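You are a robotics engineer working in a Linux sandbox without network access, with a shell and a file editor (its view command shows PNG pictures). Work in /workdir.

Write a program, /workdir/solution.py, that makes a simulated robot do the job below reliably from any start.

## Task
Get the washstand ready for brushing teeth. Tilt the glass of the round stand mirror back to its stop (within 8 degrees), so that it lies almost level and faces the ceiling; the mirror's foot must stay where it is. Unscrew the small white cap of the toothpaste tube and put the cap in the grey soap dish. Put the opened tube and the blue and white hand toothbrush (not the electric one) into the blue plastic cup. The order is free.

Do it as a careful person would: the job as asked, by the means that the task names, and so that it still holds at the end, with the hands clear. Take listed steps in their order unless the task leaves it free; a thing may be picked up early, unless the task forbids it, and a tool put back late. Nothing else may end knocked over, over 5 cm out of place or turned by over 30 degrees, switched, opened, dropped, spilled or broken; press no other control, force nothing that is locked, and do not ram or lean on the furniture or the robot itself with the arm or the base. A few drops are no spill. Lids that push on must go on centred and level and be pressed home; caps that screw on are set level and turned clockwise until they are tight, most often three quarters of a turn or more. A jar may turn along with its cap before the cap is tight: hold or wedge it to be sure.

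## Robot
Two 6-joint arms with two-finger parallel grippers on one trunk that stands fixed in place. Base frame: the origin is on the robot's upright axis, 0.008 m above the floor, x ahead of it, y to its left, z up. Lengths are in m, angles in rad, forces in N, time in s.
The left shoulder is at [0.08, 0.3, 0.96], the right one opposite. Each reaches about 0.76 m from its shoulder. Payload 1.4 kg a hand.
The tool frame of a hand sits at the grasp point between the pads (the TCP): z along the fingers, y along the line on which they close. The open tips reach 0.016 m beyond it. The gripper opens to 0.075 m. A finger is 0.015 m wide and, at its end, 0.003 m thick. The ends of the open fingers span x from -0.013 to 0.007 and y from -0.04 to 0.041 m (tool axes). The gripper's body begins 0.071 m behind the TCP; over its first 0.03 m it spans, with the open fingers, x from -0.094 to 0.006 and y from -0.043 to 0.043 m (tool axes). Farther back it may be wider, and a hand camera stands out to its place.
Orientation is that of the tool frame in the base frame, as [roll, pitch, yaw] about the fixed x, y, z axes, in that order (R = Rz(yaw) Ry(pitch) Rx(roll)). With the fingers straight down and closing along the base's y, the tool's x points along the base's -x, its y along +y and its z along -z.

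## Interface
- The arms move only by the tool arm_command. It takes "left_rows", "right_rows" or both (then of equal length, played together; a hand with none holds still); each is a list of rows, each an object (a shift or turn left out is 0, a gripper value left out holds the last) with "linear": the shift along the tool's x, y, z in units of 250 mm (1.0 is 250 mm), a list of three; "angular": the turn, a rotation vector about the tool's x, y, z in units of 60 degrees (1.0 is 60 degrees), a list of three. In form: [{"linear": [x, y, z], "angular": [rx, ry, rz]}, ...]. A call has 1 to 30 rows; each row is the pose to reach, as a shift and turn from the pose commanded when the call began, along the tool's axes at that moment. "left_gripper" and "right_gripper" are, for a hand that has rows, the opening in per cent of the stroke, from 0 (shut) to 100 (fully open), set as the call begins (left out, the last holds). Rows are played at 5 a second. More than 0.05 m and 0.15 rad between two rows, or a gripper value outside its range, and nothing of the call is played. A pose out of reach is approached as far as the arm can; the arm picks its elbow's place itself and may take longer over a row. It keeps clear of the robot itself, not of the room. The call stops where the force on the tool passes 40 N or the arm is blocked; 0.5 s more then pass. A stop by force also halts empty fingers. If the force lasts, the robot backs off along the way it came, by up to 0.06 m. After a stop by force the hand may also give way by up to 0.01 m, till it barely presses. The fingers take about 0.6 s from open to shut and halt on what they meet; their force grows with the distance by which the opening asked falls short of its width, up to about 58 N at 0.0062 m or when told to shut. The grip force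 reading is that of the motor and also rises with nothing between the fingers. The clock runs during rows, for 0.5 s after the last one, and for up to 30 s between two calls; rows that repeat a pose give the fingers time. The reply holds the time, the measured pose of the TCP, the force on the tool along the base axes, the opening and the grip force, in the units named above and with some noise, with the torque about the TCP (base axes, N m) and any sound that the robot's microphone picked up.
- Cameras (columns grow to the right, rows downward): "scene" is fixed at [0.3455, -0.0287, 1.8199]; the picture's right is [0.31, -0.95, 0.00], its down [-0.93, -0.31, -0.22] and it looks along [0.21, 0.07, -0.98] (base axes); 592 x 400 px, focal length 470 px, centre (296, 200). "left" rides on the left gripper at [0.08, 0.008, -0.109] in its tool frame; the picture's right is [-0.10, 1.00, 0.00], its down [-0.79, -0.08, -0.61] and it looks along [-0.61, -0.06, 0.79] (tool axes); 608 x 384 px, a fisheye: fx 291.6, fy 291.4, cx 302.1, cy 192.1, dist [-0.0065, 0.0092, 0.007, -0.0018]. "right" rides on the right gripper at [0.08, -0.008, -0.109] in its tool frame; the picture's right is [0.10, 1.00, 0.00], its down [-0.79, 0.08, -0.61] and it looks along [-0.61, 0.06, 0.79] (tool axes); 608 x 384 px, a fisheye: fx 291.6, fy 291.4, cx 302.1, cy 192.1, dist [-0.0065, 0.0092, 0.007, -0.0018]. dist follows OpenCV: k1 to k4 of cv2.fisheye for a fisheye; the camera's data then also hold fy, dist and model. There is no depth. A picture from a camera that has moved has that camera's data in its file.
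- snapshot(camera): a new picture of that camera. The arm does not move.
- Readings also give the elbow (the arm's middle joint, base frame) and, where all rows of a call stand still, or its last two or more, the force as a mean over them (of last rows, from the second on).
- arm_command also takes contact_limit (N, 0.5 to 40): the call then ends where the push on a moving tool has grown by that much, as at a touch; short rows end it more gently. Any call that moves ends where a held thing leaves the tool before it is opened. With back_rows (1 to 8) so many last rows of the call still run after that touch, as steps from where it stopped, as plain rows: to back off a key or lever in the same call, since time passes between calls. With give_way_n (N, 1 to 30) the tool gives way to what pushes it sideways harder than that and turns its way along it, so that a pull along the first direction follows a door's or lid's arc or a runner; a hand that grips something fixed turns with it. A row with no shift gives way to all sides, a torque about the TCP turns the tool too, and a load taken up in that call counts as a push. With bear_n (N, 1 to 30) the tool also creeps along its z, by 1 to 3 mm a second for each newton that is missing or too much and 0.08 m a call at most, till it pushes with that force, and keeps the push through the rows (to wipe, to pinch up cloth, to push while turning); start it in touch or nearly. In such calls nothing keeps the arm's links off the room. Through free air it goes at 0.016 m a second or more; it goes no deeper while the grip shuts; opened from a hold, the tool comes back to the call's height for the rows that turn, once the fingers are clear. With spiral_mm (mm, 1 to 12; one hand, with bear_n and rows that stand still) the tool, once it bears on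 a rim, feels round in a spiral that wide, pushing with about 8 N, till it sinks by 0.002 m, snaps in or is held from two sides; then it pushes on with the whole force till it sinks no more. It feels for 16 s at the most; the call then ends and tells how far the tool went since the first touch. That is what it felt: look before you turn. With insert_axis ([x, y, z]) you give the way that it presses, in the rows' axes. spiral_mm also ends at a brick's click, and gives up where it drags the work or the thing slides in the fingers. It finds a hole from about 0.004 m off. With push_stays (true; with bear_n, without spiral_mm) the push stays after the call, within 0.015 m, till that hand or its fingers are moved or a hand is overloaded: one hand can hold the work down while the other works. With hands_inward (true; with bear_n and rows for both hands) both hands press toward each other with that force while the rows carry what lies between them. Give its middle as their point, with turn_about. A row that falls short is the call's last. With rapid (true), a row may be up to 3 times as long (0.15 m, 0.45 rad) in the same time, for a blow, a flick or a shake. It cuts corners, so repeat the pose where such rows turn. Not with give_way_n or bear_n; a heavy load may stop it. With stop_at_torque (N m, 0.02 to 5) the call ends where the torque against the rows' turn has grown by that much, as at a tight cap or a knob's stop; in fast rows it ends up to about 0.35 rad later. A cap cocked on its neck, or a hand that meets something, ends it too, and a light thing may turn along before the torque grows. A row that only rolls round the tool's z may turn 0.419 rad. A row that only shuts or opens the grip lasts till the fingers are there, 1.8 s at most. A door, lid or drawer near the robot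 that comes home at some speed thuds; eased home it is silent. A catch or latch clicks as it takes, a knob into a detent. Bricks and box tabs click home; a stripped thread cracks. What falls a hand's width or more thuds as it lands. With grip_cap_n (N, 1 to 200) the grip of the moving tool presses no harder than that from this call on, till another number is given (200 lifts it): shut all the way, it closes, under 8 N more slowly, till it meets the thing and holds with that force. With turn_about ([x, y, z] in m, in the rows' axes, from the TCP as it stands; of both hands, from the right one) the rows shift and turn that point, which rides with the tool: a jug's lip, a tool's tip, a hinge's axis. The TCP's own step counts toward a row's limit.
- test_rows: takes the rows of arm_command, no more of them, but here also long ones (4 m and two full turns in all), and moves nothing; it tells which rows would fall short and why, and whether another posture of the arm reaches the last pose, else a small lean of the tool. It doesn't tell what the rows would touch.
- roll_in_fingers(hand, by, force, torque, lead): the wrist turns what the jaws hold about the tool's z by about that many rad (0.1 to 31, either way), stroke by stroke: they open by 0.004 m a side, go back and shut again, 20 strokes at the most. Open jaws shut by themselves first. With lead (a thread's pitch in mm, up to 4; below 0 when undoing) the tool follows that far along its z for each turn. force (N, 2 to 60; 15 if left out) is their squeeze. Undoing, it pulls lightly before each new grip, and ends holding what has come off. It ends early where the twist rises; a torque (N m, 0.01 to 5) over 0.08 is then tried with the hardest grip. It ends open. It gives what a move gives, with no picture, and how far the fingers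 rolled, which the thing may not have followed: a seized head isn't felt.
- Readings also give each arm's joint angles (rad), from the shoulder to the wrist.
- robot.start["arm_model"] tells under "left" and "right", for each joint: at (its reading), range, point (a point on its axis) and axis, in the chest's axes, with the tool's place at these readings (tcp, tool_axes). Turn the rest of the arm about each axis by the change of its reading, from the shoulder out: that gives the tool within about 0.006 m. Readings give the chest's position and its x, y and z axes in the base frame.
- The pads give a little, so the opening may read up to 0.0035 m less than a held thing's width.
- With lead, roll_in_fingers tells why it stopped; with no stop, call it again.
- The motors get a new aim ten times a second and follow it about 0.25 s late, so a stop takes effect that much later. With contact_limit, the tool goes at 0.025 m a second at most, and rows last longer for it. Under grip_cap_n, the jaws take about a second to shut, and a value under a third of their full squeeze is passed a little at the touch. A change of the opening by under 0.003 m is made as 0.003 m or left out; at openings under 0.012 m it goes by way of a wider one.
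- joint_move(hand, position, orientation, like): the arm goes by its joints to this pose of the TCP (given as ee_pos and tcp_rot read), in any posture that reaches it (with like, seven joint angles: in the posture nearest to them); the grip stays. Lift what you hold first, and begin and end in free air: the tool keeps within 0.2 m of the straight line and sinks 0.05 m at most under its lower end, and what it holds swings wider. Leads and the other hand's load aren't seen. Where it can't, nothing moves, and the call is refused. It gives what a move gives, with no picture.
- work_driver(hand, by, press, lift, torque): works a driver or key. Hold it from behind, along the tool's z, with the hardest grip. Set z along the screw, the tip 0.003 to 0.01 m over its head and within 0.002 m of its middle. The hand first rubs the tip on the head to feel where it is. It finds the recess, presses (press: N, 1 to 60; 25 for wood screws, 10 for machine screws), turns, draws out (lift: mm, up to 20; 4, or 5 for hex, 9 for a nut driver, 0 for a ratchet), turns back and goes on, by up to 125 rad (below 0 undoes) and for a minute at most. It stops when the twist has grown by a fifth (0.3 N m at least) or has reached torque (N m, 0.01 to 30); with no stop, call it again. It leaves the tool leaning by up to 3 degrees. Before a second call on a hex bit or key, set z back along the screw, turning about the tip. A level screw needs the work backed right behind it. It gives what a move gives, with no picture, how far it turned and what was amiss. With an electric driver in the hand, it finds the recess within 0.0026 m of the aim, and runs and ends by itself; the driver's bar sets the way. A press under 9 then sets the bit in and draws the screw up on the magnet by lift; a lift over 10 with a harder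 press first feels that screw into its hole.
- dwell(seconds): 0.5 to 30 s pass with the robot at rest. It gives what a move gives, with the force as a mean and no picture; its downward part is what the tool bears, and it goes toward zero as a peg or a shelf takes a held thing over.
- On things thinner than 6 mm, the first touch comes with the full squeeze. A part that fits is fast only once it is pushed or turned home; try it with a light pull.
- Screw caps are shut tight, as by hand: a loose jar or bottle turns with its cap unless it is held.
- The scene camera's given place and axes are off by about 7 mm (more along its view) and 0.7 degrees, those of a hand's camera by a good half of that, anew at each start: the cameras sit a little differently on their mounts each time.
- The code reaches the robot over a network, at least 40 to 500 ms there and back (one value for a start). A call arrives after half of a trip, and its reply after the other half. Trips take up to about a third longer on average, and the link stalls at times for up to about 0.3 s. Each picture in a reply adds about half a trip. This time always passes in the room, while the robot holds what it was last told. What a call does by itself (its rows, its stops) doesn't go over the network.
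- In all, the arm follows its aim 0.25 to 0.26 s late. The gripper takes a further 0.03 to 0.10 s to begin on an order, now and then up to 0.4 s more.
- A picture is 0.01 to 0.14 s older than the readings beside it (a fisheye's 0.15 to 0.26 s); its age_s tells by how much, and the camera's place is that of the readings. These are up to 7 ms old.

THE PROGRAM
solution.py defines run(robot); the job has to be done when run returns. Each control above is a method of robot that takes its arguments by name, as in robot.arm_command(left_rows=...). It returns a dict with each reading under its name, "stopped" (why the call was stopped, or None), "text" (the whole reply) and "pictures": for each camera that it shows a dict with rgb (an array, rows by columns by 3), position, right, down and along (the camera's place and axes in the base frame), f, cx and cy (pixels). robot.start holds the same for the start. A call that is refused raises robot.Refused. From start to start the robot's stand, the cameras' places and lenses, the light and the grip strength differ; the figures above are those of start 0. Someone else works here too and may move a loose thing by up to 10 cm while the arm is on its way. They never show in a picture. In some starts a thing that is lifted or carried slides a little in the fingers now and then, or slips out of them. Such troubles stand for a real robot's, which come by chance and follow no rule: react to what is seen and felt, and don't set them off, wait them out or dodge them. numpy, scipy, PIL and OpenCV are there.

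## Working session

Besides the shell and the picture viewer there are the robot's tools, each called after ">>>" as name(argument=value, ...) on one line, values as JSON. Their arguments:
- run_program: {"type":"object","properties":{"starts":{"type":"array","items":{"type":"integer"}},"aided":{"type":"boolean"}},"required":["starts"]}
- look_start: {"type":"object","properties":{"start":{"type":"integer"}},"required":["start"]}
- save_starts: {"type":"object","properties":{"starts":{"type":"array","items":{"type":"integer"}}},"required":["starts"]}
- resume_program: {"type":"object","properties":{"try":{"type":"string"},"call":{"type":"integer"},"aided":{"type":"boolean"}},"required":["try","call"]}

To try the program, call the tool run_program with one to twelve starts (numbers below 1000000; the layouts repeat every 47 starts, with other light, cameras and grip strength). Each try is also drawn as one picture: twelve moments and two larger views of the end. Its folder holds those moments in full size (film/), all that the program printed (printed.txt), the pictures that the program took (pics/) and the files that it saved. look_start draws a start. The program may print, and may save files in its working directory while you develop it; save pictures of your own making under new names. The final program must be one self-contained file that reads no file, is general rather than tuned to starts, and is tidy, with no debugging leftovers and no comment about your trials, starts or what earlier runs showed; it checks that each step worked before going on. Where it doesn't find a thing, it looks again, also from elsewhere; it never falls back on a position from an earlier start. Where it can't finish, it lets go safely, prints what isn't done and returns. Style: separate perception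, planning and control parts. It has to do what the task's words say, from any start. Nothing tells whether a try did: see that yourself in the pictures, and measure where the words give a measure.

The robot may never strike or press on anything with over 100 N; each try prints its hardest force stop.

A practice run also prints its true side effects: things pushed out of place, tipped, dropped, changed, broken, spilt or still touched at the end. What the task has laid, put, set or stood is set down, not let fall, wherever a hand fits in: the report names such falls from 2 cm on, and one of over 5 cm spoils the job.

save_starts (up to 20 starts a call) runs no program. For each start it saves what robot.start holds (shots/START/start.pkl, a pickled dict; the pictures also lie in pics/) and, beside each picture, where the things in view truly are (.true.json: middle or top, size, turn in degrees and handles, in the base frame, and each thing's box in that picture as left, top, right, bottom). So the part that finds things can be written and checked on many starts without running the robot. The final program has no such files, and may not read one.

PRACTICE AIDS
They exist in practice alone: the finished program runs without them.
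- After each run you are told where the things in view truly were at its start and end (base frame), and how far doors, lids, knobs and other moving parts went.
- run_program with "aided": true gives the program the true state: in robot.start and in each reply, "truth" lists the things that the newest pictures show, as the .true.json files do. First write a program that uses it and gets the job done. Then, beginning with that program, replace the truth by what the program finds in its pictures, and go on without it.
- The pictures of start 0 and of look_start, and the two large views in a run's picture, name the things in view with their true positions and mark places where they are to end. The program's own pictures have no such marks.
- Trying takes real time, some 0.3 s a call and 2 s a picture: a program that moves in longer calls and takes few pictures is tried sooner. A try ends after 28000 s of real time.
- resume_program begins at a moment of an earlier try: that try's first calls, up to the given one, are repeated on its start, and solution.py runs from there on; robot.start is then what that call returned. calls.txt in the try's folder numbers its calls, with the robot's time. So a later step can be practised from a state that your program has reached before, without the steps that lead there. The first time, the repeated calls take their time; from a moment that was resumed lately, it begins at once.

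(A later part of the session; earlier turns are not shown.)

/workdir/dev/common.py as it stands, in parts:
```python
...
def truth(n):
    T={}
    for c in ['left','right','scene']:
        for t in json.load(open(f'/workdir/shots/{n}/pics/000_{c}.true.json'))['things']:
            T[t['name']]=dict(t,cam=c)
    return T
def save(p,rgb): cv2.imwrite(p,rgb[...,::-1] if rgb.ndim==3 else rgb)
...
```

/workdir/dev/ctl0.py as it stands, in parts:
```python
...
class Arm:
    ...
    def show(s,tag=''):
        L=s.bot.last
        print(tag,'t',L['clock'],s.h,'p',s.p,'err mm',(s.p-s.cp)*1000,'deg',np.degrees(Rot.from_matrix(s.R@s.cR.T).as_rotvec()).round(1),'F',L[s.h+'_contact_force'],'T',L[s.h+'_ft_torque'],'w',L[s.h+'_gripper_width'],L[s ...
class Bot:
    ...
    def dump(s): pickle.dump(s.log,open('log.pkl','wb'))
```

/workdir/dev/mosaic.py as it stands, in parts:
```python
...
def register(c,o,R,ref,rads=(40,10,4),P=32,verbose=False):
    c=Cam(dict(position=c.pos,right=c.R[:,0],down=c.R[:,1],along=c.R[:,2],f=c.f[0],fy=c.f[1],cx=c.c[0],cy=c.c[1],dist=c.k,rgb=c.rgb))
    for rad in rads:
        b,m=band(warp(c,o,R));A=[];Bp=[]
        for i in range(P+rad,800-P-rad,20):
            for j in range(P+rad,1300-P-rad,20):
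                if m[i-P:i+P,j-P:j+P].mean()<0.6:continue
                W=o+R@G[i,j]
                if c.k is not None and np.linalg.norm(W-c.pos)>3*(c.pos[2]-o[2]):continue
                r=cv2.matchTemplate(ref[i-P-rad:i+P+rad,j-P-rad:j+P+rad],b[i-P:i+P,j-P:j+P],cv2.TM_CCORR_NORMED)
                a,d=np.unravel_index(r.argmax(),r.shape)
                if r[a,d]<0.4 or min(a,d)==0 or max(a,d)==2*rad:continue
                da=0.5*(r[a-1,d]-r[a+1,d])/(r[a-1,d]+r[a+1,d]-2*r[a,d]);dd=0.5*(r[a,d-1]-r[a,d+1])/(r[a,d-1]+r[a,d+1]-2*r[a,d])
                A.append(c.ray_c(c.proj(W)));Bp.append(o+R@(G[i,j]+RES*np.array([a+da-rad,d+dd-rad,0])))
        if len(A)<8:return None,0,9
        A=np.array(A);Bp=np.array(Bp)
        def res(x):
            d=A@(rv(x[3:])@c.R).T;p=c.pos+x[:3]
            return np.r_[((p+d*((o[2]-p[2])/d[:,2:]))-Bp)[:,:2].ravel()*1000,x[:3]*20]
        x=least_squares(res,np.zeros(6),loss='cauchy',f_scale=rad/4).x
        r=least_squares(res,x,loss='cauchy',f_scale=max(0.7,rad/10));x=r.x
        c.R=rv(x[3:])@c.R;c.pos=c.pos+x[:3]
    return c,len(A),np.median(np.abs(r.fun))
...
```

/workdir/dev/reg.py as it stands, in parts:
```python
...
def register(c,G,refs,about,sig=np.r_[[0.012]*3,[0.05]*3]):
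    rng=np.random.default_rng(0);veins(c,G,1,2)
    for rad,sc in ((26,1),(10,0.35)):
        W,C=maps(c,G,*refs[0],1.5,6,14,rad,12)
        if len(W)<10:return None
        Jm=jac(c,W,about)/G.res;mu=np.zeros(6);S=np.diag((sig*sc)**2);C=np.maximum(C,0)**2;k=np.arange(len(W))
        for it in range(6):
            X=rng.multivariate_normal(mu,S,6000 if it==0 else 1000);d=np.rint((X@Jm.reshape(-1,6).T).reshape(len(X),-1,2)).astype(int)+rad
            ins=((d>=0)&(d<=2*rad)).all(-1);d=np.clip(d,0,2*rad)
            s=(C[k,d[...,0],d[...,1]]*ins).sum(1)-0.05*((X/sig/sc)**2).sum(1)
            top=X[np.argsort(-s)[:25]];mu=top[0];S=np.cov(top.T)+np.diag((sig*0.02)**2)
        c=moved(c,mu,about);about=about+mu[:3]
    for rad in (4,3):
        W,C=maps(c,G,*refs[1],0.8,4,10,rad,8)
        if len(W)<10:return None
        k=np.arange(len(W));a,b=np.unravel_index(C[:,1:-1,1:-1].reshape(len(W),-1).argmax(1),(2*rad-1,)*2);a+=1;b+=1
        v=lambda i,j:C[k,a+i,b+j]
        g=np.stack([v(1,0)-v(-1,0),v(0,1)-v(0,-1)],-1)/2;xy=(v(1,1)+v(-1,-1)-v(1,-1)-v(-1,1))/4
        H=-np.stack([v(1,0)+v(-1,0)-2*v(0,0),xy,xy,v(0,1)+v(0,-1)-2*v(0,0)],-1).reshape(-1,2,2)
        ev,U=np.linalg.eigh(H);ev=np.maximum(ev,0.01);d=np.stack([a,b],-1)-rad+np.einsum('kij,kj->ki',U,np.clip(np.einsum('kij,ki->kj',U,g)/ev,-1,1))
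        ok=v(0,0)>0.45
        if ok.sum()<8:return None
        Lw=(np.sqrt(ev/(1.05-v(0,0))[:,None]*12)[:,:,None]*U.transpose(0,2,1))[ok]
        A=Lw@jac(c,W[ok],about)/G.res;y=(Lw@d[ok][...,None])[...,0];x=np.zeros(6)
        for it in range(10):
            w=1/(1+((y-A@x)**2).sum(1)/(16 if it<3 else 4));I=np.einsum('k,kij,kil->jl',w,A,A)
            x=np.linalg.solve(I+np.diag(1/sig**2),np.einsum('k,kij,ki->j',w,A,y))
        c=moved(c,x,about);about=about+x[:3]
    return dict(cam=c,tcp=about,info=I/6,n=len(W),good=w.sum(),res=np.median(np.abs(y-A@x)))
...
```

```bash
mkdir -p /workdir/src && cd /workdir/src && cat > 10_geometry.py <<'E'
"""Gets a washstand ready for brushing teeth with a two-armed robot.

The file has five parts: geometry, perception, planning, control and the job itself.
Poses are 4x4 matrices in the base frame; lengths are in m, angles in rad, forces in N.
"""
import itertools

import cv2
import numpy as np
from scipy.optimize import least_squares, minimize
from scipy.spatial.transform import Rotation


class StepFailed(Exception):
    """A step did not have the effect that it was meant to have."""


# ======================================================================================
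# Geometry: poses and the arms' kinematics
# ======================================================================================

EX, EY, EZ = np.eye(3)
DEG = np.pi / 180
HANDS = ("left", "right")
SIDE = {"left": 1, "right": -1}
OTHER = {"left": "right", "right": "left"}


def unit(v):
    v = np.asarray(v, float)
    return v / (np.linalg.norm(v, axis=-1, keepdims=True) + 1e-12)


def make_pose(rot, pos):
    rot, pos = np.asarray(rot, float), np.asarray(pos, float)
    pose = np.zeros(np.broadcast_shapes(rot.shape[:-2], pos.shape[:-1]) + (4, 4))
    pose[..., :3, :3], pose[..., :3, 3], pose[..., 3, 3] = rot, pos, 1
    return pose


def shift(vector):
    return make_pose(np.eye(3), vector)


def turn(axis, angle=1.0):
    rotvec = np.asarray(axis, float) * np.asarray(angle, float)[..., None]
    rot = Rotation.from_rotvec(rotvec.reshape(-1, 3)).as_matrix()
    return make_pose(rot.reshape(rotvec.shape[:-1] + (3, 3)), np.zeros(3))


def nudge(six, about=(0, 0, 0)):
    """The motion that turns by six[3:] about a point and shifts by six[:3]."""
    about = np.asarray(about, float)
    return shift(about + six[:3]) @ turn(six[3:]) @ shift(-about)


def inverse(pose):
    return np.linalg.inv(pose)


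def place(pose):
    return pose[..., :3, 3]


def axis(pose, i):
    return pose[..., :3, i]


def apply(pose, points):
    """Points (n, 3) moved by one pose, or by each of many."""
    return np.atleast_2d(points) @ np.swapaxes(pose[..., :3, :3], -1, -2) + pose[..., None, :3, 3]


def difference(a, b):
    """Shift and rotation vector, in base axes, that take pose b to pose a."""
    return np.r_[place(a) - place(b), Rotation.from_matrix(a[:3, :3] @ b[:3, :3].T).as_rotvec()]


def aimed(z, y, pos=(0, 0, 0)):
    """The pose with this z axis whose y axis is nearest to y."""
    z, y = np.broadcast_arrays(unit(z), y)
    x = unit(np.cross(y, z))
    return make_pose(np.stack([x, np.cross(z, x), z], -1), pos)


def heading(angle):
    angle = np.asarray(angle, float)
    return np.stack([np.cos(angle), np.sin(angle), 0 * angle], -1)


def bearing(vector):
    return np.arctan2(vector[..., 1], vector[..., 0])


def skew(v):
    return np.cross(np.eye(3), np.asarray(v)[..., None, :])


def grid(*values):
    """All combinations of the values, as one flat array for each argument."""
    return [g.ravel() for g in np.meshgrid(*values, indexing="ij")]


ARM_ROOT = {hand: np.array([0.06, 0.3 * SIDE[hand], 0.96]) for hand in HANDS}
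SHOULDER_OUT, UPPER_ARM, WRIST_LINK, HAND_LENGTH, FINGER_OFFSET = 0.02, 0.264, 0.0741, 0.1662, 0.044
FOREARM, FOREARM_BEND = np.hypot(0.245, 0.06), np.arctan2(0.06, 0.245)
JOINT_LOW = np.array([-2.5, -1.5, 0.04, -1.5, 0.1, -2.05])
JOINT_HIGH = np.array([2.5, 2.0, 3.0, 1.5, 3.04, 2.05])


def arm_chain(hand, q):
    """Tool pose, (shoulder, elbow, fourth joint, wrist) and fifth axis at the joint angles q.

    Both arms count their joints like the right one here.
    """
    q = np.asarray(q, float)
    out, across = heading(q[..., 0]), heading(q[..., 0] + np.pi / 2)
    q2, q3, q4, q5, q6 = (q[..., i, None] for i in range(1, 6))
    shoulder = ARM_ROOT[hand] + SHOULDER_OUT * out
    elbow = shoulder + UPPER_ARM * (np.sin(q2) * out + np.cos(q2) * EZ)
    lean = q2 + q3 - FOREARM_BEND
    fourth = elbow + FOREARM * (np.sin(lean) * out + np.cos(lean) * EZ)
    pitch = q2 + q3 + q4 - np.pi / 2
    ahead, up = np.cos(pitch) * out - np.sin(pitch) * EZ, np.sin(pitch) * out + np.cos(pitch) * EZ
    wrist = fourth + WRIST_LINK * ahead
    z = np.sin(q5) * ahead + np.cos(q5) * across
    x = -np.cos(q6) * up - np.sin(q6) * np.cross(z, up)
    tool = make_pose(np.stack([x, np.cross(z, x), z], -1), wrist + HAND_LENGTH * z + FINGER_OFFSET * x)
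    return tool, (shoulder, elbow, fourth, wrist), up


def arm_angles(hand, tool):
    """Joint angles for a tool pose, and how far the arm could still stretch (below 0: too far)."""
    x, z = axis(tool, 0), axis(tool, 2)
    wrist = place(tool) - HAND_LENGTH * z - FINGER_OFFSET * x - ARM_ROOT[hand]
    q1 = bearing(wrist)
    out, across = heading(q1), heading(q1 + np.pi / 2)
    pitch = np.arctan2(-z[..., 2], (z * out).sum(-1))
    q5 = np.arccos(np.clip((z * across).sum(-1), -1, 1))
    up = np.sin(pitch)[..., None] * out + np.cos(pitch)[..., None] * EZ
    q6 = np.arctan2(-(x * np.cross(z, up)).sum(-1), -(x * up).sum(-1))
    ahead = (wrist * out).sum(-1) - SHOULDER_OUT - WRIST_LINK * np.cos(pitch)
    above = wrist[..., 2] + WRIST_LINK * np.sin(pitch)
    span = np.hypot(ahead, above)
    at_shoulder = np.arccos(np.clip((UPPER_ARM**2 + span**2 - FOREARM**2) / (2 * UPPER_ARM * span), -1, 1))
    at_elbow = np.arccos(np.clip((UPPER_ARM**2 + FOREARM**2 - span**2) / (2 * UPPER_ARM * FOREARM), -1, 1))
    q2 = np.arctan2(ahead, above) - at_shoulder
    q3 = np.pi - at_elbow + FOREARM_BEND
    return np.stack([q1, q2, q3, pitch + np.pi / 2 - q2 - q3, q5, q6], -1), UPPER_ARM + FOREARM - span


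def arm_sag(q):
    """How far gravity bends each joint beyond its reading."""
    q2, q3, q4, q5 = (q[..., i] for i in range(1, 5))
    pitch = q2 + q3 + q4 - np.pi / 2
    sag = np.zeros_like(q)
    sag[..., 1] = 0.018 * (UPPER_ARM * np.sin(q2) + FOREARM * np.sin(q2 + q3 - FOREARM_BEND))
    sag[..., 3] = 0.05 * (WRIST_LINK + 0.08 * np.sin(q5)) * np.cos(pitch)
    sag[..., 4] = 0.004 * np.cos(q5) * np.sin(pitch)
    return sag


E
cat > 20_calibration.py <<'E'
# ======================================================================================
# Perception: cameras, and what the counter's veins tell about their true places
# ======================================================================================

def blur(image, sigma):
    return cv2.GaussianBlur(image, (0, 0), sigma)


def sample(image, pixels, mode=cv2.INTER_LINEAR):
    """The image's values at pixel positions (..., 2); 0 outside."""
    pixels = np.asarray(pixels, np.float32)
    flat = np.ascontiguousarray(pixels.reshape(-1, pixels.shape[-2], 2))
    return cv2.remap(image, flat, None, mode).reshape(pixels.shape[:-1] + image.shape[2:])


class View:
    """One picture, with its lens and the pose of its camera."""

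    def __init__(self, camera, picture):
        self.camera = camera
        self.rgb = np.asarray(picture["rgb"], np.uint8)
        axes = np.c_[picture["right"], picture["down"], picture["along"]]
        self.read_pose = make_pose(Rotation.from_matrix(axes).as_matrix(), picture["position"])
        self.pose = self.read_pose
        self.focal = np.array([picture["f"], picture.get("fy", picture["f"])], float)
        self.centre = np.array([picture["cx"], picture["cy"]], float)
        self.fisheye = np.asarray(picture["dist"], float) if picture.get("model") == "fisheye" else None

    def _stretch(self, angle):
        return np.polyval(np.r_[self.fisheye[::-1], 1], angle**2)

    def project(self, points):
        local = (np.asarray(points) - place(self.pose)) @ self.pose[:3, :3]
        if self.fisheye is None:
            return local[..., :2] / np.maximum(local[..., 2:], 1e-3) * self.focal + self.centre
        radius = np.hypot(local[..., :1], local[..., 1:2]) + 1e-12
        angle = np.arctan2(radius, local[..., 2:])
        return local[..., :2] * (angle * self._stretch(angle) / radius) * self.focal + self.centre

    def local_rays(self, pixels):
        flat = (np.asarray(pixels, float) - self.centre) / self.focal
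        if self.fisheye is None:
            return unit(np.concatenate([flat, np.ones_like(flat[..., :1])], -1))
        angle = radius = np.linalg.norm(flat, axis=-1, keepdims=True)
        for _ in range(6):
            angle = radius / self._stretch(angle)
        return np.concatenate([unit(flat) * np.sin(angle), np.cos(angle)], -1)


def hit_level(camera_pose, local_rays, height):
    """Where rays meet a level plane, and how x and y there follow a small motion of the camera."""
    rays = local_rays @ camera_pose[:3, :3].T
    reach = rays * (height - camera_pose[2, 3]) / rays[:, 2:]
    slide = np.concatenate([np.broadcast_to(np.eye(2), (len(rays), 2, 2)), -(rays[:, :2] / rays[:, 2:])[..., None]], -1)
    return place(camera_pose) + reach, np.concatenate([slide, -slide @ skew(reach)], -1)


MAP_STEP = 0.002
MAP_XY = np.stack(np.meshgrid(np.arange(0.25, 1.1, MAP_STEP), np.arange(-0.7, 0.7, MAP_STEP), indexing="ij"), -1)


def map_points(height):
    """A level grid over all that the arms can reach or see well."""
    return np.dstack([MAP_XY, np.full(MAP_XY.shape[:2], height)])


def bare_stone(view):
    """Mask of the pixels that are bright and without colour, like the bare counter."""
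    colour = blur(view.rgb.astype(np.float32), 1.0)
    grey = colour.mean(-1)
    bright = np.percentile(grey, 80)
    colour /= np.median(colour[grey >= 0.9 * bright], 0) + 1e-3
    saturation = np.ptp(colour, axis=-1) / (colour.mean(-1) + 0.02)
    mask = (grey > 0.6 * bright) & (saturation < 0.13) & (view.rgb.min(-1) < 250)
    size = 3 if view.fisheye is None else 7
    return cv2.erode(mask.astype(np.uint8), np.ones((size, size)), borderValue=0)


class VeinMatcher:
    """Finds points of the counter that a hand's picture and the scene picture both show."""

    COARSE = dict(fine=1.5, wide=6.0, half=14, stride=12)
    FINE = dict(fine=0.8, wide=4.0, half=10, stride=9)

    def __init__(self, scene, view, height):
        self.scene, self.view, self.height = scene, view, height
        self.points = map_points(height)
        self.layers = {v: (blur(np.log1p(v.rgb.mean(-1, dtype=np.float32)), sigma), bare_stone(v))
                       for v, sigma in ((scene, 0.3), (view, 1.0))}

    def _veins(self, view, fine, wide):
        shade, mask = self.layers[view]
        pixels = view.project(self.points)
        mask = sample(mask, pixels, cv2.INTER_NEAREST).astype(np.float32)
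        mask *= np.linalg.norm(self.points - place(view.pose), axis=-1) < 3.2 * (view.pose[2, 3] - self.height)
        shade = sample(shade, pixels) * mask
        band = blur(shade, fine) / (blur(mask, fine) + 1e-4) - blur(shade, wide) / (blur(mask, wide) + 1e-4)
        return np.tanh(band * mask / 0.025), mask

    def _correlate(self, search, fine, wide, half, stride):
        """Patch centres, and each patch's likeness to the scene picture at shifts up to `search` cells."""
        known, known_mask = self._veins(self.scene, fine, wide)
        seen, seen_mask = self._veins(self.view, fine, wide)
        cover = cv2.blur(known_mask * seen_mask, (2 * half + 1,) * 2)
        rim = half + search
        cells = [(i, j) for i in range(rim, seen.shape[0] - rim, stride)
                 for j in range(rim, seen.shape[1] - rim, stride) if cover[i, j] > 0.55]
        if len(cells) < 25:
            raise StepFailed("too little of the counter is in view")
        likeness = [cv2.matchTemplate(known[i - rim:i + rim + 1, j - rim:j + rim + 1],
                                      seen[i - half:i + half + 1, j - half:j + half + 1], cv2.TM_CCORR_NORMED)
                    for i, j in cells]
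        return self.points[tuple(np.transpose(cells))], np.array(likeness)

    def _local_rays(self, view, points):
        return unit(apply(inverse(view.pose), points))

    def _follow(self, centres):
        return hit_level(self.view.pose, self._local_rays(self.view, centres), self.height)[1] / MAP_STEP

    def _search_pose(self, search, spread):
        """Moves the hand's camera to where all patches together agree best with the scene picture."""
        centres, likeness = self._correlate(search, **self.COARSE)
        votes, follow = np.maximum(likeness, 0)**2, self._follow(centres).reshape(-1, 6)
        rng = np.random.default_rng(0)
        best, cover = np.zeros(6), spread
        for count in (6000, 1000, 1000, 1000, 1000):
            trials = np.vstack([best, rng.multivariate_normal(best, cover, count)])
            cells = np.rint(trials @ follow.T).astype(int).reshape(len(trials), -1, 2)
            inside = (np.abs(cells) <= search).all(-1)
            cells = np.clip(cells + search, 0, 2 * search)
            score = (votes[np.arange(len(centres)), cells[..., 0], cells[..., 1]] * inside).sum(1)
            leaders = trials[np.argsort(-score)[:25]]
            best, cover = leaders[0], np.cov(leaders.T) + 4e-4 * spread
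        self.view.pose = nudge(best, place(self.view.pose)) @ self.view.pose

    def _peaks(self, search):
        """Centres of well-matched patches, their shifts (cells) and weights that say how sharp those are."""
        centres, likeness = self._correlate(search, **self.FINE)
        inner = likeness[:, 1:-1, 1:-1].reshape(len(centres), -1)
        rows, columns = np.add(np.unravel_index(inner.argmax(1), (2 * search - 1,) * 2), 1)

        def at(i, j):
            return likeness[np.arange(len(centres)), rows + i, columns + j]

        slope = np.stack([at(1, 0) - at(-1, 0), at(0, 1) - at(0, -1)], -1) / 2
        mixed = (at(1, 1) + at(-1, -1) - at(1, -1) - at(-1, 1)) / 4
        curve = np.stack([at(1, 0) + at(-1, 0) - 2 * at(0, 0), mixed, mixed, at(0, 1) + at(0, -1) - 2 * at(0, 0)], -1)
        sharp, ways = np.linalg.eigh(-curve.reshape(-1, 2, 2))
        sharp = np.maximum(sharp, 0.01)
        rest = np.clip(np.einsum("kij,ki->kj", ways, slope) / sharp, -1, 1)
        shifts = np.stack([rows, columns], -1) - search + np.einsum("kij,kj->ki", ways, rest)
        weights = np.sqrt(12 * sharp / (1.05 - at(0, 0))[:, None])[..., None] * ways.transpose(0, 2, 1)
        good = at(0, 0) > 0.45
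        return centres[good], shifts[good], weights[good], len(centres)

    def pairs(self, spread):
        """Rays of both cameras to the same points, with weights; spread is the covariance of the pose."""
        self._search_pose(26, spread)
        self._search_pose(8, spread / 9)
        for search in (4, 3):
            centres, shifts, weights, tried = self._peaks(search)
            hand_rays = self._local_rays(self.view, centres)
            design, wanted = weights @ self._follow(centres), np.einsum("kij,kj->ki", weights, shifts)
            motion = np.zeros(6)
            for tolerance in (16, 16, 8, 4, 4, 4):
                trust = 1 / (1 + ((wanted - design @ motion)**2).sum(1) / tolerance)
                motion = np.linalg.solve(np.einsum("k,kij,kil->jl", trust, design, design) + inverse(spread),
                                         np.einsum("k,kij,ki->j", trust, design, wanted))
            self.view.pose = nudge(motion, place(self.view.pose)) @ self.view.pose
        good = trust > 0.4
        if good.sum() < max(30, 0.25 * tried):
            raise StepFailed("the counter's veins do not match")
        scene_rays = self._local_rays(self.scene, centres + MAP_STEP * np.c_[shifts, np.zeros(len(shifts))])
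        return hand_rays[good], scene_rays[good], (weights * np.sqrt(trust / 6)[:, None, None] / MAP_STEP)[good]


def find_fingertips(views, expected):
    """Pixels of the two open fingertips: they stay dark while the counter passes behind them."""
    grey = np.sort([v.rgb.mean(-1, dtype=np.float32) for v in views], axis=0)[(2 * len(views)) // 3]
    tips = []
    for near in expected:
        zoom, half = 4, 26
        patch = cv2.getRectSubPix(grey, (2 * half + 1,) * 2, tuple(map(float, near)))
        patch = cv2.resize(patch, None, fx=zoom, fy=zoom, interpolation=cv2.INTER_CUBIC)
        dark = (patch < (np.median(patch) + patch.min()) / 2).astype(np.uint8)
        count, labels, stats, _ = cv2.connectedComponentsWithStats(dark)
        if count < 2:
            return None
        rows, columns = np.nonzero(labels == 1 + stats[1:, cv2.CC_STAT_AREA].argmax())
        if rows.min() == 0 or rows.max() < len(patch) - 1:
            return None
        tip = np.array([columns[rows < rows.min() + 3 * zoom].mean(), rows.min()])
        tips.append(near - half + (tip + 0.5) / zoom - 0.5)
    return np.array(tips)


class Calibration:
    """The true places of arms, cameras and counter, which the readings give only roughly.

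    The unknowns are the scene camera's misplacement, the counter's height and, for each arm,
    the misplacement of its root, the offsets of its joints and the misplacement of its camera.
    """

    SCENE, HEIGHT = slice(0, 6), 6
    ARM = {"left": slice(7, 25), "right": slice(25, 43)}
    ARM_DOUBT = np.r_[[0.007] * 3, [0.01] * 3, 0.015, 0.015, 0.015, 0.06, 0.04, 0.07, [0.003] * 3, [0.006] * 3]
    DOUBT = np.r_[0.007, 0.007, 0.012, [0.01] * 3, 0.02, ARM_DOUBT, ARM_DOUBT]
    POSE_NOISE = np.r_[[0.0005] * 3, [0.0015] * 3]
    USUAL_COUNTER_HEIGHT = 0.78
    OPEN_TIPS = np.array([[0.005, -0.039, 0.016], [0.005, 0.039, 0.016]])

    def __init__(self, scene_read_pose, read_mounts):
        self.scene_read_pose, self.read_mounts = scene_read_pose, read_mounts
        self.errors = np.zeros(len(self.DOUBT))
        self.covariance = np.diag(self.DOUBT**2)
        self.matches, self.tip_rays = [], {}

    @property
    def counter(self):
        return self.USUAL_COUNTER_HEIGHT + self.errors[self.HEIGHT]

    def _arm(self, hand):
        root, offsets, mount = self.errors[self.ARM[hand]].reshape(3, 6)
        return nudge(root, ARM_ROOT[hand]), offsets, mount

    def mount(self, hand):
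        return self.read_mounts[hand] @ nudge(self._arm(hand)[2])

    def chain(self, hand, q):
        """Like arm_chain, but where the arm truly is when its joints read q."""
        root, offsets, _ = self._arm(hand)
        q = np.asarray(q, float)
        tool, joints, fifth = arm_chain(hand, q + offsets + arm_sag(q))
        return root @ tool, [j @ root[:3, :3].T + place(root) for j in joints], fifth

    def tool(self, hand, q):
        return self.chain(hand, q)[0]

    def angles(self, hand, tool):
        """Like arm_angles, but the readings at which the tool truly has this pose."""
        root, offsets, _ = self._arm(hand)
        q, slack = arm_angles(hand, inverse(root) @ tool)
        return q - offsets - arm_sag(q - offsets), slack

    def camera(self, name, read_pose):
        if name == "scene":
            return nudge(self.errors[self.SCENE], place(read_pose)) @ read_pose
        q, _ = arm_angles(name, read_pose @ inverse(self.read_mounts[name]))
        return self.tool(name, q) @ self.mount(name)

    def _slopes(self, change, part):
        """Derivatives of change(), which is 0 at the present errors, by the errors in `part`."""
        columns = {}
        for i in range(part.start, part.stop):
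            self.errors[i] += 1e-5
            columns[i] = change() / 1e-5
            self.errors[i] -= 1e-5
        blank = 0 * columns[part.start]
        return np.stack([columns.get(i, blank) for i in range(len(self.errors))], -1)

    def _camera_slopes(self, name, read_pose):
        pose = self.camera(name, read_pose)
        part = self.SCENE if name == "scene" else self.ARM[name]
        slopes = self._slopes(lambda: difference(self.camera(name, read_pose), pose), part)
        slopes[2, self.HEIGHT] = -1
        return pose, slopes

    def add_view(self, scene, view):
        """Learns from one picture of the counter by a hand's camera; False if it is of no use."""
        scene.pose = self.camera("scene", scene.read_pose)
        view.pose, slopes = self._camera_slopes(view.camera, view.read_pose)
        loose = 0.004 if self.matches else 0.012
        spread = slopes @ self.covariance @ slopes.T + np.diag(np.r_[[loose] * 3, [0.01] * 3]**2)
        try:
            self.matches.append((view, *VeinMatcher(scene, view, self.counter).pairs(spread)))
        except StepFailed:
            return False
        self._solve(2)
        return True

    def add_fingertips(self, views):
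        """Ties a hand's camera to its fingers, from pictures taken with the hand fully open."""
        hand, view = views[0].camera, views[0]
        expected = view.project(apply(view.pose @ inverse(self.mount(hand)), self.OPEN_TIPS))
        tips = find_fingertips(views, expected)
        if tips is not None:
            self.tip_rays[hand] = view.local_rays(tips)
            self._solve(2)

    def view_count(self, hand):
        return sum(match[0].camera == hand for match in self.matches)

    def _tip_miss(self, hand):
        return (unit(apply(inverse(self.mount(hand)), self.OPEN_TIPS)) - self.tip_rays[hand]).ravel() / 0.003

    def _solve(self, rounds):
        for _ in range(rounds):
            normal, pull = np.diag(self.DOUBT**-2), -self.errors / self.DOUBT**2
            scene_pose, scene_slopes = self._camera_slopes("scene", self.scene_read_pose)
            for view, hand_rays, scene_rays, weights in self.matches:
                pose, slopes = self._camera_slopes(view.camera, view.read_pose)
                by_hand, follow = hit_level(pose, hand_rays, self.counter)
                by_scene, scene_follow = hit_level(scene_pose, scene_rays, self.counter)
                miss = np.einsum("kij,kj->ki", weights, (by_hand - by_scene)[:, :2]).ravel()
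                own = (weights @ follow).reshape(-1, 6)
                design = own @ slopes - (weights @ scene_follow).reshape(-1, 6) @ scene_slopes
                # Each picture's pose also has a small error of its own, which is eliminated here.
                excused = own @ np.linalg.solve(own.T @ own + np.diag(self.POSE_NOISE**-2), own.T @ design)
                normal += (design - excused).T @ design
                pull -= (design - excused).T @ miss
            for hand in self.tip_rays:
                miss = self._tip_miss(hand)
                design = self._slopes(lambda: self._tip_miss(hand) - miss, self.ARM[hand])
                normal += design.T @ design
                pull -= design.T @ miss
            self.covariance = inverse(normal)
            self.errors += self.covariance @ pull


E
cd ../dev && cat > lib.py <<'E'
import glob as _g
from common import *
for _f in sorted(_g.glob('/workdir/src/[0-8]*.py')): exec(compile(open(_f).read(),_f,'exec'))
def states2(k,n):
    log=pickle.load(open(f'/workdir/runs/{k:03d}_start{n}/log.pkl','rb'));S=[];cur={}
    for nm,kw,r in log:
        cur=dict(cur);cur.update(r);cur['call']=nm;cur['kw']=kw;S.append(cur)
    return S
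def readpose(s,h): return make_pose(Rotation.from_euler('xyz',s[h+'_tcp_rot']).as_matrix(),s[h+'_ee_pos'])
def newcal(s):
    return Calibration(View('scene',s['pictures']['scene']).read_pose,{h:inverse(readpose(s,h))@View(h,s['pictures'][h]).read_pose for h in HANDS})
E
cat > testcal.py <<'E'
from lib import *
import time
for n in range(3):
    S=states2(5,n);D=pickle.load(open(f'tc_5_{n}.pkl','rb'));cal=newcal(S[0]);t0=time.time()
    sc=View('scene',[s for s in S if s['kw'].get('camera')=='scene'][0]['pictures']['scene'])
    V={h:[View(h,s['pictures'][h]) for s in S if s['kw'].get('camera')==h][:24] for h in HANDS}
    for k in range(24):
        ok=[cal.add_view(sc,V[h][k]) for h in HANDS]
        if not all(ok):print(k,ok)
        if k in(3,5,8,23):
            E={h:np.array([difference(cal.camera(h,View(h,S[r['i']]['pictures'][h]).read_pose)@inverse(cal.read_mounts[h]),make_pose(r['cam'].R,r['cam'].pos)@inverse(cal.read_mounts[h])) for r in D if r['h']==h and r['good']/r['n']>0.44])*np.r_[[1000]*3,[57.3]*3] for h in HANDS}
            print(n,k+1,'t%.0f'%(time.time()-t0),'z %.1f'%((cal.counter-truth(n)['plastic cup']['foot_top_z'][0])*1000),*[f'{h[0]} {np.median(E[h],0).round(1)} {(1.48*np.median(np.abs(E[h]-np.median(E[h],0)),0)).round(1)}' for h in HANDS])
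    for h in HANDS:
        v=V[h][0];ex=v.project(apply(v.pose@inverse(cal.mount(h)),cal.OPEN_TIPS));print(h,(find_fingertips(V[h][:7],ex)-ex).ravel().round(1),(find_fingertips(V[h][7:14],ex)-ex).ravel().round(1),cal.errors[cal.ARM[h]][12:])
        cal.add_fingertips(V[h]);print(cal._tip_miss(h).round(1),cal.errors[cal.ARM[h]][12:])
    np.save(f'cal5_{n}.npy',cal.errors)
E
python3 testcal.py
```

```text
0 4 t8 z 2.6 l [-14.6   8.6   4.7   0.    0.2   0.2] [0.5 2.3 0.6 0.1 0.1 0.1] r [-14.8   4.4   3.5  -0.    0.    0.1] [1.8 1.4 1.2 0.1 0.2 0.1]
0 6 t12 z 5.9 l [-15.5   7.3   6.8   0.    0.2   0.3] [0.6 2.2 0.6 0.1 0.2 0.1] r [-14.8   6.6   5.3   0.    0.1   0.2] [1.4 1.1 0.8 0.1 0.1 0.1]
0 9 t19 z 7.1 l [-13.9   6.8  11.    0.1   0.1   0.2] [3.3 2.  0.6 0.  0.2 0.2] r [-12.5   4.2   9.4   0.   -0.    0.2] [0.8 2.1 1.1 0.1 0.1 0.1]
0 24 t59 z 5.8 l [-13.1   5.1   7.9   0.1   0.1  -0.1] [2.3 1.5 0.6 0.1 0.2 0.1] r [-13.1   3.4   6.5   0.1  -0.   -0.1] [0.5 1.  0.7 0.1 0.1 0.1]
left [-0.7 -2.1 -0.8 -2.1] [-22.4 -10.4  -0.7  -2.4] [-0.0026  0.0017  0.0002  0.0024  0.0048  0.0056]
[0.7 1.6 0.3 0.4 1.5 0.1] [-0.0023  0.0022 -0.0001  0.0024  0.0034  0.0074]
right [-2.5 -1.4 -0.2 -1.4] [-2.5 -1.4 -0.2 -1.4] [-0.0005 -0.0002 -0.0049 -0.0031  0.0043  0.0038]
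[ 2.   1.4  0.7 -0.3  0.7  0.1] [ 0.0002  0.     -0.005  -0.0032  0.0013  0.0077]
0 [False, True]
1 4 t8 z 8.0 l [6.8 0.5 9.2 0.  0.1 0.2] [0.7 1.5 1.  0.1 0.2 0.2] r [ 7.   5.5  6.4 -0.2 -0.1 -0.2] [0.5 1.6 1.4 0.2 0.1 0.2]
1 6 t12 z 4.8 l [ 5.8  3.9  5.4 -0.  -0.1  0.1] [0.6 0.9 0.9 0.1 0.1 0.2] r [ 6.3  6.4  3.4  0.   0.  -0.1] [0.6 1.5 0.8 0.1 0.1 0.2]
1 9 t19 z 4.2 l [6.8 5.5 4.8 0.  0.  0.1] [0.5 1.1 0.4 0.1 0.1 0.1] r [ 6.2  5.9  3.3 -0.  -0.  -0.1] [0.9 1.2 0.8 0.1 0.1 0.2]
1 24 t59 z 3.8 l [ 7.8  3.   3.8  0.   0.1 -0.2] [0.5 1.  0.5 0.  0.1 0.1] r [ 5.1  2.5  3.4  0.   0.1 -0.3] [0.6 0.9 0.6 0.1 0.1 0.2]
left [-1.4  1.9  2.   1.9] [-1.4  1.9  2.   2.1] [ 0.0023 -0.0056 -0.0008 -0.0038 -0.0002 -0.0013]
[ 1.2 -0.9  0.3 -1.6 -0.7  0.3] [ 0.002  -0.0062  0.     -0.0038  0.0008 -0.0026]
right [-1.2 -1.1  2.4 -0.1] [-1.2 -1.1  2.6 -0.1] [ 0.0032  0.0007  0.0032 -0.0067 -0.0005 -0.0019]
[ 1.5  0.9  0.6 -2.2  0.2  0.6] [ 0.0029  0.0007  0.0033 -0.0067  0.001  -0.0039]
2 4 t8 z 11.3 l [-4.  -2.5  8.3  0.   0.1  0.2] [1.  2.  0.5 0.1 0.1 0.2] r [-3.4  2.4  6.8  0.  -0.   0.1] [0.8 1.8 1.4 0.1 0.1 0.3]
2 6 t12 z 10.6 l [-3.7 -1.6  7.7  0.   0.1  0.2] [1.  1.5 0.7 0.1 0.1 0.2] r [-3.   2.1  6.6  0.  -0.   0.1] [0.6 1.8 1.  0.1 0.1 0.3]
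2 9 t18 z 4.5 l [-3.3 -1.4  3.3  0.   0.1  0.2] [0.8 1.1 0.4 0.1 0.1 0.2] r [-1.8  0.6  2.   0.   0.   0.1] [0.5 1.6 0.8 0.1 0.1 0.2]
2 24 t61 z 5.0 l [-2.9 -1.   4.   0.1  0.   0.4] [0.8 1.3 0.4 0.1 0.1 0.2] r [-0.6  1.5  2.8  0.  -0.   0.3] [0.6 1.8 0.8 0.1 0.1 0.3]
left [-0.4  1.4  2.6  2.6] [-0.4  1.6  2.5  2.4] [ 0.0014 -0.0003 -0.0005 -0.0044  0.0044  0.0016]
[ 0.7 -0.8  0.1 -1.7 -1.   0.3] [ 0.0007 -0.001   0.0001 -0.0043  0.0071 -0.0019]
right [-2.4  0.6  0.2 -0.1] [-2.5  0.6  0.4 -0.1] [-0.0001  0.0053  0.0004  0.0012 -0.0037 -0.0023]
[ 2.  -0.2  0.5 -0.8 -0.   0.2] [ 0.0006  0.0052  0.0006  0.0012 -0.0067  0.0016]
```

```bash
cd /workdir/dev && cat > testcal2.py <<'E'
from lib import *
import sys
for n in range(3):
    S=states2(5,n);cal=newcal(S[0]);cal.errors=np.load(f'cal5_{n}.npy')
    sc=View('scene',[s for s in S if s['kw'].get('camera')=='scene'][0]['pictures']['scene'])
    if not os.path.exists(f'm5_{n}.pkl'):
        M=[]
        for h in HANDS:
            prev=None
            for s in [s for s in S if s['kw'].get('camera')==h][:24]:
                v=View(h,s['pictures'][h]);v.pose=cal.camera(h,v.read_pose);sc.pose=cal.camera('scene',sc.read_pose)
                q=arm_angles(h,readpose(s,h))[0];d=np.zeros(6) if prev is None else np.sign(q-prev);prev=q
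                try: M.append((h,v.read_pose,q,d,*VeinMatcher(sc,v,cal.counter).pairs(np.diag(np.r_[[0.004]*3,[0.01]*3]**2))))
                except StepFailed as e: print(e)
        pickle.dump(M,open(f'm5_{n}.pkl','wb'))
    M=pickle.load(open(f'm5_{n}.pkl','rb'))
    sp,ss=cal._camera_slopes('scene',cal.scene_read_pose)
    def rad(r,g):
        t=np.arccos(r[:,2:]);t2=t+g(t);return np.c_[unit(r[:,:2])*np.sin(t2),np.cos(t2)]
    B=[]
    for h,rp,q,d,hr,sr,w in M:
        p,sl=cal._camera_slopes(h,rp);a,f=hit_level(p,hr,cal.counter);b,g=hit_level(sp,sr,cal.counter)
        W=lambda x:np.einsum('kij,kj->ki',w,x[:,:2]).ravel()
        own=(w@f).reshape(-1,6);D=own@sl-(w@g).reshape(-1,6)@ss;X={}
        X['sf']=(-W(hit_level(sp,rad(sr,lambda t:1e-4*np.sin(t)*np.cos(t)),cal.counter)[0]-b)[:,None]/1e-4,0.02)
        X['sk']=(-W(hit_level(sp,rad(sr,lambda t:1e-4*t**3),cal.counter)[0]-b)[:,None]/1e-4,0.05)
        two=lambda A:np.hstack([A*(h=='left'),A*(h=='right')])
        X['hf']=(two(W(hit_level(p,rad(hr,lambda t:1e-4*t),cal.counter)[0]-a)[:,None]/1e-4),0.02)
        X['hk']=(two(W(hit_level(p,rad(hr,lambda t:1e-4*t**3),cal.counter)[0]-a)[:,None]/1e-4),0.02)
        Jq=own@sl[:,cal.ARM[h]][:,6:12]
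        X['back']=(Jq*d,0.005);X['gain']=(two(Jq*(q-[0.2,0.5,1.5,0.5,1.57,0])),0.01);X['sag']=((Jq*arm_sag(q))[:,[1,3,4]],1.0)
        X['sin2']=(two(np.hstack([Jq*np.sin(2*q),Jq*np.cos(2*q)])),0.003)
        T,Jn,_=arm_chain(h,q);X['len']=(two(np.stack([own[:,:3]@unit(Jn[i+1]-Jn[i]) for i in range(3)],-1)),0.003)
        B.append((W(a-b),own,D,X))
    for extra in [[],['sf','sk'],['hf','hk'],['back'],['sag'],['len'],['gain'],['sin2'],['sk','hf','back','sag','len'],['back','sag','gain']]:
        sig=np.r_[cal.DOUBT,np.concatenate([[B[0][3][e][1]]*B[0][3][e][0].shape[1] for e in extra]+[[]])]
        N=np.diag(sig**-2);pl=np.zeros(len(sig));pl[:43]=-cal.errors/cal.DOUBT**2;c=(cal.errors**2/cal.DOUBT**2).sum();Ds=[]
        for m,own,D,X in B:
            D=np.hstack([D]+[X[e][0] for e in extra]+[m[:,None]]);Ds.append(D);H=(D-own@np.linalg.solve(own.T@own+np.diag(cal.POSE_NOISE**-2),own.T@D)).T@D
            N+=H[:-1,:-1];pl-=H[:-1,-1];c+=H[-1,-1]
        x=np.linalg.solve(N,pl);E=np.array([np.linalg.lstsq(b[1],D@np.r_[x,1],rcond=None)[0] for b,D in zip(B,Ds)])
        print(n,extra,'cost %.0f'%(c-pl@x),(E.std(0)*np.r_[[1000]*3,[57.3]*3]).round(2),(x[43:]*1000).round(1) if len(x)<65 else '')
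E
python3 testcal2.py
```

```text
0 [] cost 5029 [1.96 1.56 0.77 0.09 0.12 0.18] []
0 ['sf', 'sk'] cost 5026 [1.96 1.56 0.78 0.09 0.12 0.18] [ 7.4 -0.2]
0 ['hf', 'hk'] cost 5015 [1.96 1.57 0.76 0.09 0.12 0.18] [-1.5 -0.8  0.4  0.1]
0 ['back'] cost 4736 [1.85 1.34 0.7  0.07 0.11 0.13] [-2.9 -0.8  0.   0.2 -1.7 -0.2]
0 ['sag'] cost 5020 [1.94 1.57 0.76 0.08 0.12 0.19] [-162.3  449.9  395.9]
0 ['len'] cost 4440 [1.58 1.48 0.64 0.08 0.1  0.16] [-29.1 -23.  -10.5 -24.2 -24.4  -9.4]
0 ['gain'] cost 4922 [1.92 1.55 0.76 0.08 0.11 0.18] [ -7.3 -16.9 -17.   -7.7  -2.6   1.3  -3.8  -2.3  -4.3  -5.3  -1.5  -0.2]
0 ['sin2'] cost 4873 [1.78 1.5  0.77 0.07 0.11 0.18] 
0 ['sk', 'hf', 'back', 'sag', 'len'] cost 4160 [1.53 1.26 0.52 0.06 0.08 0.11] [ -3.   -1.1  -1.5  -2.8  -0.7  -0.1   0.   -1.5  -0.3 776.9 553.3 502.4 -28.7 -21.5  -9.2 -22.9 -22.7  -6.6]
0 ['back', 'sag', 'gain'] cost 4634 [1.81 1.36 0.65 0.07 0.09 0.13] [  -3.1   -0.6    0.5    0.2   -1.4   -0.4  -67.2 -663.3 -172.3   -3.2  -16.8  -19.2  -10.4   -1.8    0.5    2.9   -0.9   -6.3   -8.4   -1.8   -0.2]
1 [] cost 4165 [0.52 0.91 0.64 0.07 0.05 0.16] []
1 ['sf', 'sk'] cost 4141 [0.5  0.9  0.57 0.07 0.05 0.16] [-7.8  1.2]
1 ['hf', 'hk'] cost 4151 [0.52 0.91 0.65 0.08 0.05 0.16] [-1.  -1.1  0.7  0.4]
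1 ['back'] cost 3956 [0.47 0.63 0.57 0.06 0.05 0.11] [-2.5 -0.8 -1.1 -0.3 -0.9 -0.7]
1 ['sag'] cost 4153 [0.54 0.9  0.63 0.07 0.06 0.16] [407.1  75.  670.4]
1 ['len'] cost 3819 [0.5  0.82 0.64 0.07 0.05 0.15] [-21.5 -21.9  -5.3 -22.2 -22.2  -6.5]
1 ['gain'] cost 4057 [0.54 0.89 0.64 0.05 0.05 0.13] [-6.9 -5.1 -8.6 -6.9 -7.7 -1.3 -7.6 -6.  -8.4 -7.  -5.8 -1.1]
1 ['sin2'] cost 4075 [0.54 0.88 0.64 0.06 0.05 0.13] 
1 ['sk', 'hf', 'back', 'sag', 'len'] cost 3617 [0.43 0.55 0.56 0.04 0.04 0.08] [  0.6  -0.4  -0.6  -2.3  -0.8  -0.8  -0.4  -0.6  -0.7 424.8  53.7 973.3 -20.8 -20.2  -6.  -21.4 -21.1  -5.6]
1 ['back', 'sag', 'gain'] cost 3890 [0.46 0.64 0.59 0.04 0.06 0.08] [   -2.4    -0.9    -0.6    -0.2    -0.5    -0.1  -703.9 -1000.4   -11.7    -3.2    -2.6   -10.4   -11.1    -3.7    -1.3    -3.     -2.8   -10.5   -11.     -5.6    -1. ]
2 [] cost 4643 [0.46 0.82 0.48 0.08 0.06 0.16] []
2 ['sf', 'sk'] cost 4621 [0.45 0.82 0.47 0.08 0.06 0.15] [-22.3   1.4]
2 ['hf', 'hk'] cost 4613 [0.46 0.82 0.47 0.08 0.06 0.16] [-1.1 -1.9  0.2  0.5]
2 ['back'] cost 4391 [0.37 0.43 0.45 0.07 0.05 0.07] [-2.5 -0.4 -0.3 -0.2 -1.3 -0.7]
2 ['sag'] cost 4625 [0.46 0.8  0.47 0.06 0.06 0.15] [ 269.9  127.3 1026. ]
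2 ['len'] cost 4242 [0.43 0.72 0.41 0.08 0.05 0.14] [-22.6 -22.7  -7.1 -23.3 -23.9  -6.6]
2 ['gain'] cost 4548 [0.49 0.83 0.49 0.07 0.06 0.14] [-5.7 -5.1 -7.1 -4.8 -6.9 -0.8 -6.8 -7.5 -9.1 -6.3 -3.6 -1.8]
2 ['sin2'] cost 4563 [0.48 0.81 0.46 0.05 0.06 0.14] 
2 ['sk', 'hf', 'back', 'sag', 'len'] cost 3993 [0.33 0.4  0.37 0.05 0.04 0.05] [  0.1  -0.8  -1.5  -2.3  -0.5  -0.2  -0.1  -0.9  -0.6 314.8  33.6 741.4 -21.4 -21.   -7.3 -22.4 -22.1  -6.7]
2 ['back', 'sag', 'gain'] cost 4338 [0.39 0.49 0.48 0.06 0.06 0.06] [   -2.4    -0.5    -0.     -0.2    -0.8    -0.4  -708.9 -1313.   -213.3    -2.5    -3.    -10.2   -10.6    -5.4    -1.4    -3.3    -6.8   -13.    -13.1    -2.7    -1.1]
```

```bash
cd /workdir/dev && python3 - <<'E'
s=open('testcal2.py').read()
s=s.replace(";X={}",";X={};D=D-np.outer(W(a-b),ss[2])/(sp[2,3]-cal.counter)")
s=s.replace("[[],['sf','sk'],['hf','hk'],['back'],['sag'],['len'],['gain'],['sin2'],['sk','hf','back','sag','len'],['back','sag','gain']]","[[],['back','len'],['back','gain'],['back','sag'],['back','hf'],['back']]")
s+='''
    if n==0: print((E[:24,:3]*1000).round(1).T)
    cal.errors+=x[:43];D=pickle.load(open(f'tc_5_{n}.pkl','rb'))
    E={h:np.array([difference(cal.camera(h,View(h,S[r['i']]['pictures'][h]).read_pose)@inverse(cal.read_mounts[h]),make_pose(r['cam'].R,r['cam'].pos)@inverse(cal.read_mounts[h])) for r in D if r['h']==h and r['good']/r['n']>0.44])*np.r_[[1000]*3,[57.3]*3] for h in HANDS}
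    print(n,'z %.1f'%((cal.counter-truth(n)['plastic cup']['foot_top_z'][0])*1000),*[f'{h[0]} {np.median(E[h],0).round(1)} {(1.48*np.median(np.abs(E[h]-np.median(E[h],0)),0)).round(1)}' for h in HANDS])
    np.save(f'cal5b_{n}.npy',cal.errors)
'''
open('testcal3.py','w').write(s)
E
python3 testcal3.py
```

```text
0 [] cost 4999 [1.9  1.62 0.77 0.09 0.12 0.18] []
0 ['back', 'len'] cost 4622 [1.63 1.41 0.59 0.07 0.11 0.13] [-2.9 -0.5  0.  -0.  -1.8 -0.2 -4.5  0.8 -2.6  1.4  0.6  0.1]
0 ['back', 'gain'] cost 4647 [1.72 1.4  0.66 0.07 0.1  0.12] [-3.2 -0.6  0.4  0.2 -1.4 -0.4  0.9 -7.9 -9.6 -3.2 -1.6  0.4  6.7  7.1  4.4  0.7 -0.8 -0.2]
0 ['back', 'sag'] cost 4719 [1.79 1.39 0.69 0.07 0.12 0.13] [ -2.8  -0.7   0.2   0.3  -1.4  -0.2 -61.3 376.2 522. ]
0 ['back', 'hf'] cost 4713 [1.8  1.38 0.68 0.08 0.12 0.13] [-2.8 -0.7  0.2  0.2 -1.7 -0.2 -0.8 -1. ]
0 ['back'] cost 4726 [1.8  1.38 0.69 0.07 0.12 0.13] [-2.8 -0.7  0.2  0.2 -1.7 -0.2]
[[-0.7  1.2 -0.7 -1.  -1.8 -0.4  0.3 -1.5  8.9 -0.7 -0.6 -1.4  5.8 -3.4  0.6 -0.4 -0.6 -1.1 -0.6  0.1 -2.1 -0.7 -0.6 -0.6]
 [-0.6  0.4 -0.1 -0.5  0.8  0.8  0.4 -0.2  5.6 -1.9 -1.7  0.1  3.2 -1.   1.3 -1.1 -0.1 -1.4 -2.8 -0.1  3.1 -0.9 -0.7 -2.4]
 [ 0.1  1.4 -0.3  1.  -0.4  0.6  0.2  1.4 -0.5  0.2 -0.2  1.3 -0.9 -1.2 -0.1 -1.1 -0.3  0.2  1.8  0.6 -0.8  0.9 -1.   0.2]]
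0 z 4.4 l [-13.3   7.    7.3   0.1   0.1   0. ] [2.2 1.7 1.  0.1 0.1 0.1] r [-12.8   4.    5.7   0.1  -0.    0. ] [0.6 1.5 0.8 0.1 0.1 0.1]
1 [] cost 4143 [0.51 0.88 0.65 0.08 0.05 0.16] []
1 ['back', 'len'] cost 3961 [0.42 0.57 0.59 0.06 0.04 0.11] [-2.3 -0.7 -0.6 -0.3 -0.8 -0.8  0.1 -0.4  0.4 -0.3 -0.6  1.2]
1 ['back', 'gain'] cost 3922 [0.43 0.56 0.55 0.04 0.04 0.08] [-2.3 -0.9 -0.5 -0.2 -0.5 -0.3 -1.   1.6 -0.7 -1.5 -2.6 -1.  -0.1  1.5 -0.6 -1.2 -4.9 -1. ]
1 ['back', 'sag'] cost 3941 [0.43 0.55 0.58 0.05 0.05 0.09] [  -2.3   -0.8   -0.6   -0.3   -0.5   -0.8  343.    32.3 1152.4]
1 ['back', 'hf'] cost 3955 [0.45 0.56 0.58 0.06 0.04 0.11] [-2.3 -0.6 -0.6 -0.2 -0.8 -0.8 -0.4 -0.7]
1 ['back'] cost 3963 [0.45 0.57 0.57 0.06 0.04 0.11] [-2.3 -0.6 -0.6 -0.2 -0.8 -0.8]
1 z 2.5 l [ 8.4  1.6  2.6  0.   0.1 -0.4] [0.7 1.2 0.6 0.1 0.1 0.1] r [ 4.5  1.   2.2  0.1  0.  -0.5] [1.  1.5 0.5 0.1 0.1 0.2]
2 [] cost 4626 [0.44 0.76 0.45 0.08 0.06 0.16] []
2 ['back', 'len'] cost 4387 [0.32 0.35 0.4  0.07 0.05 0.07] [-2.4 -0.3 -0.  -0.  -1.3 -0.7  0.8  0.2  0.4  0.1 -0.2 -0.3]
2 ['back', 'gain'] cost 4364 [0.32 0.34 0.41 0.05 0.05 0.05] [-2.5 -0.4  0.1 -0.1 -0.8 -0.5 -0.3  2.4  1.   1.2 -4.6 -1.3  0.5 -0.1 -1.6 -2.1 -1.9 -0.7]
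2 ['back', 'sag'] cost 4378 [0.33 0.35 0.41 0.06 0.05 0.06] [ -2.4  -0.4  -0.   -0.   -0.8  -0.7 275.3 132.1 919.5]
2 ['back', 'hf'] cost 4355 [0.34 0.34 0.41 0.07 0.05 0.06] [-2.5 -0.2  0.  -0.1 -1.3 -0.7 -0.9 -1.6]
2 ['back'] cost 4389 [0.33 0.35 0.41 0.07 0.05 0.07] [-2.5 -0.3 -0.  -0.1 -1.3 -0.7]
2 z 2.5 l [-2.6 -0.5  2.3  0.1  0.   0.3] [0.7 1.7 0.4 0.1 0.1 0.2] r [ 0.3  0.9  1.2  0.1 -0.   0.3] [0.8 1.5 0.5 0.1 0.1 0.3]
```

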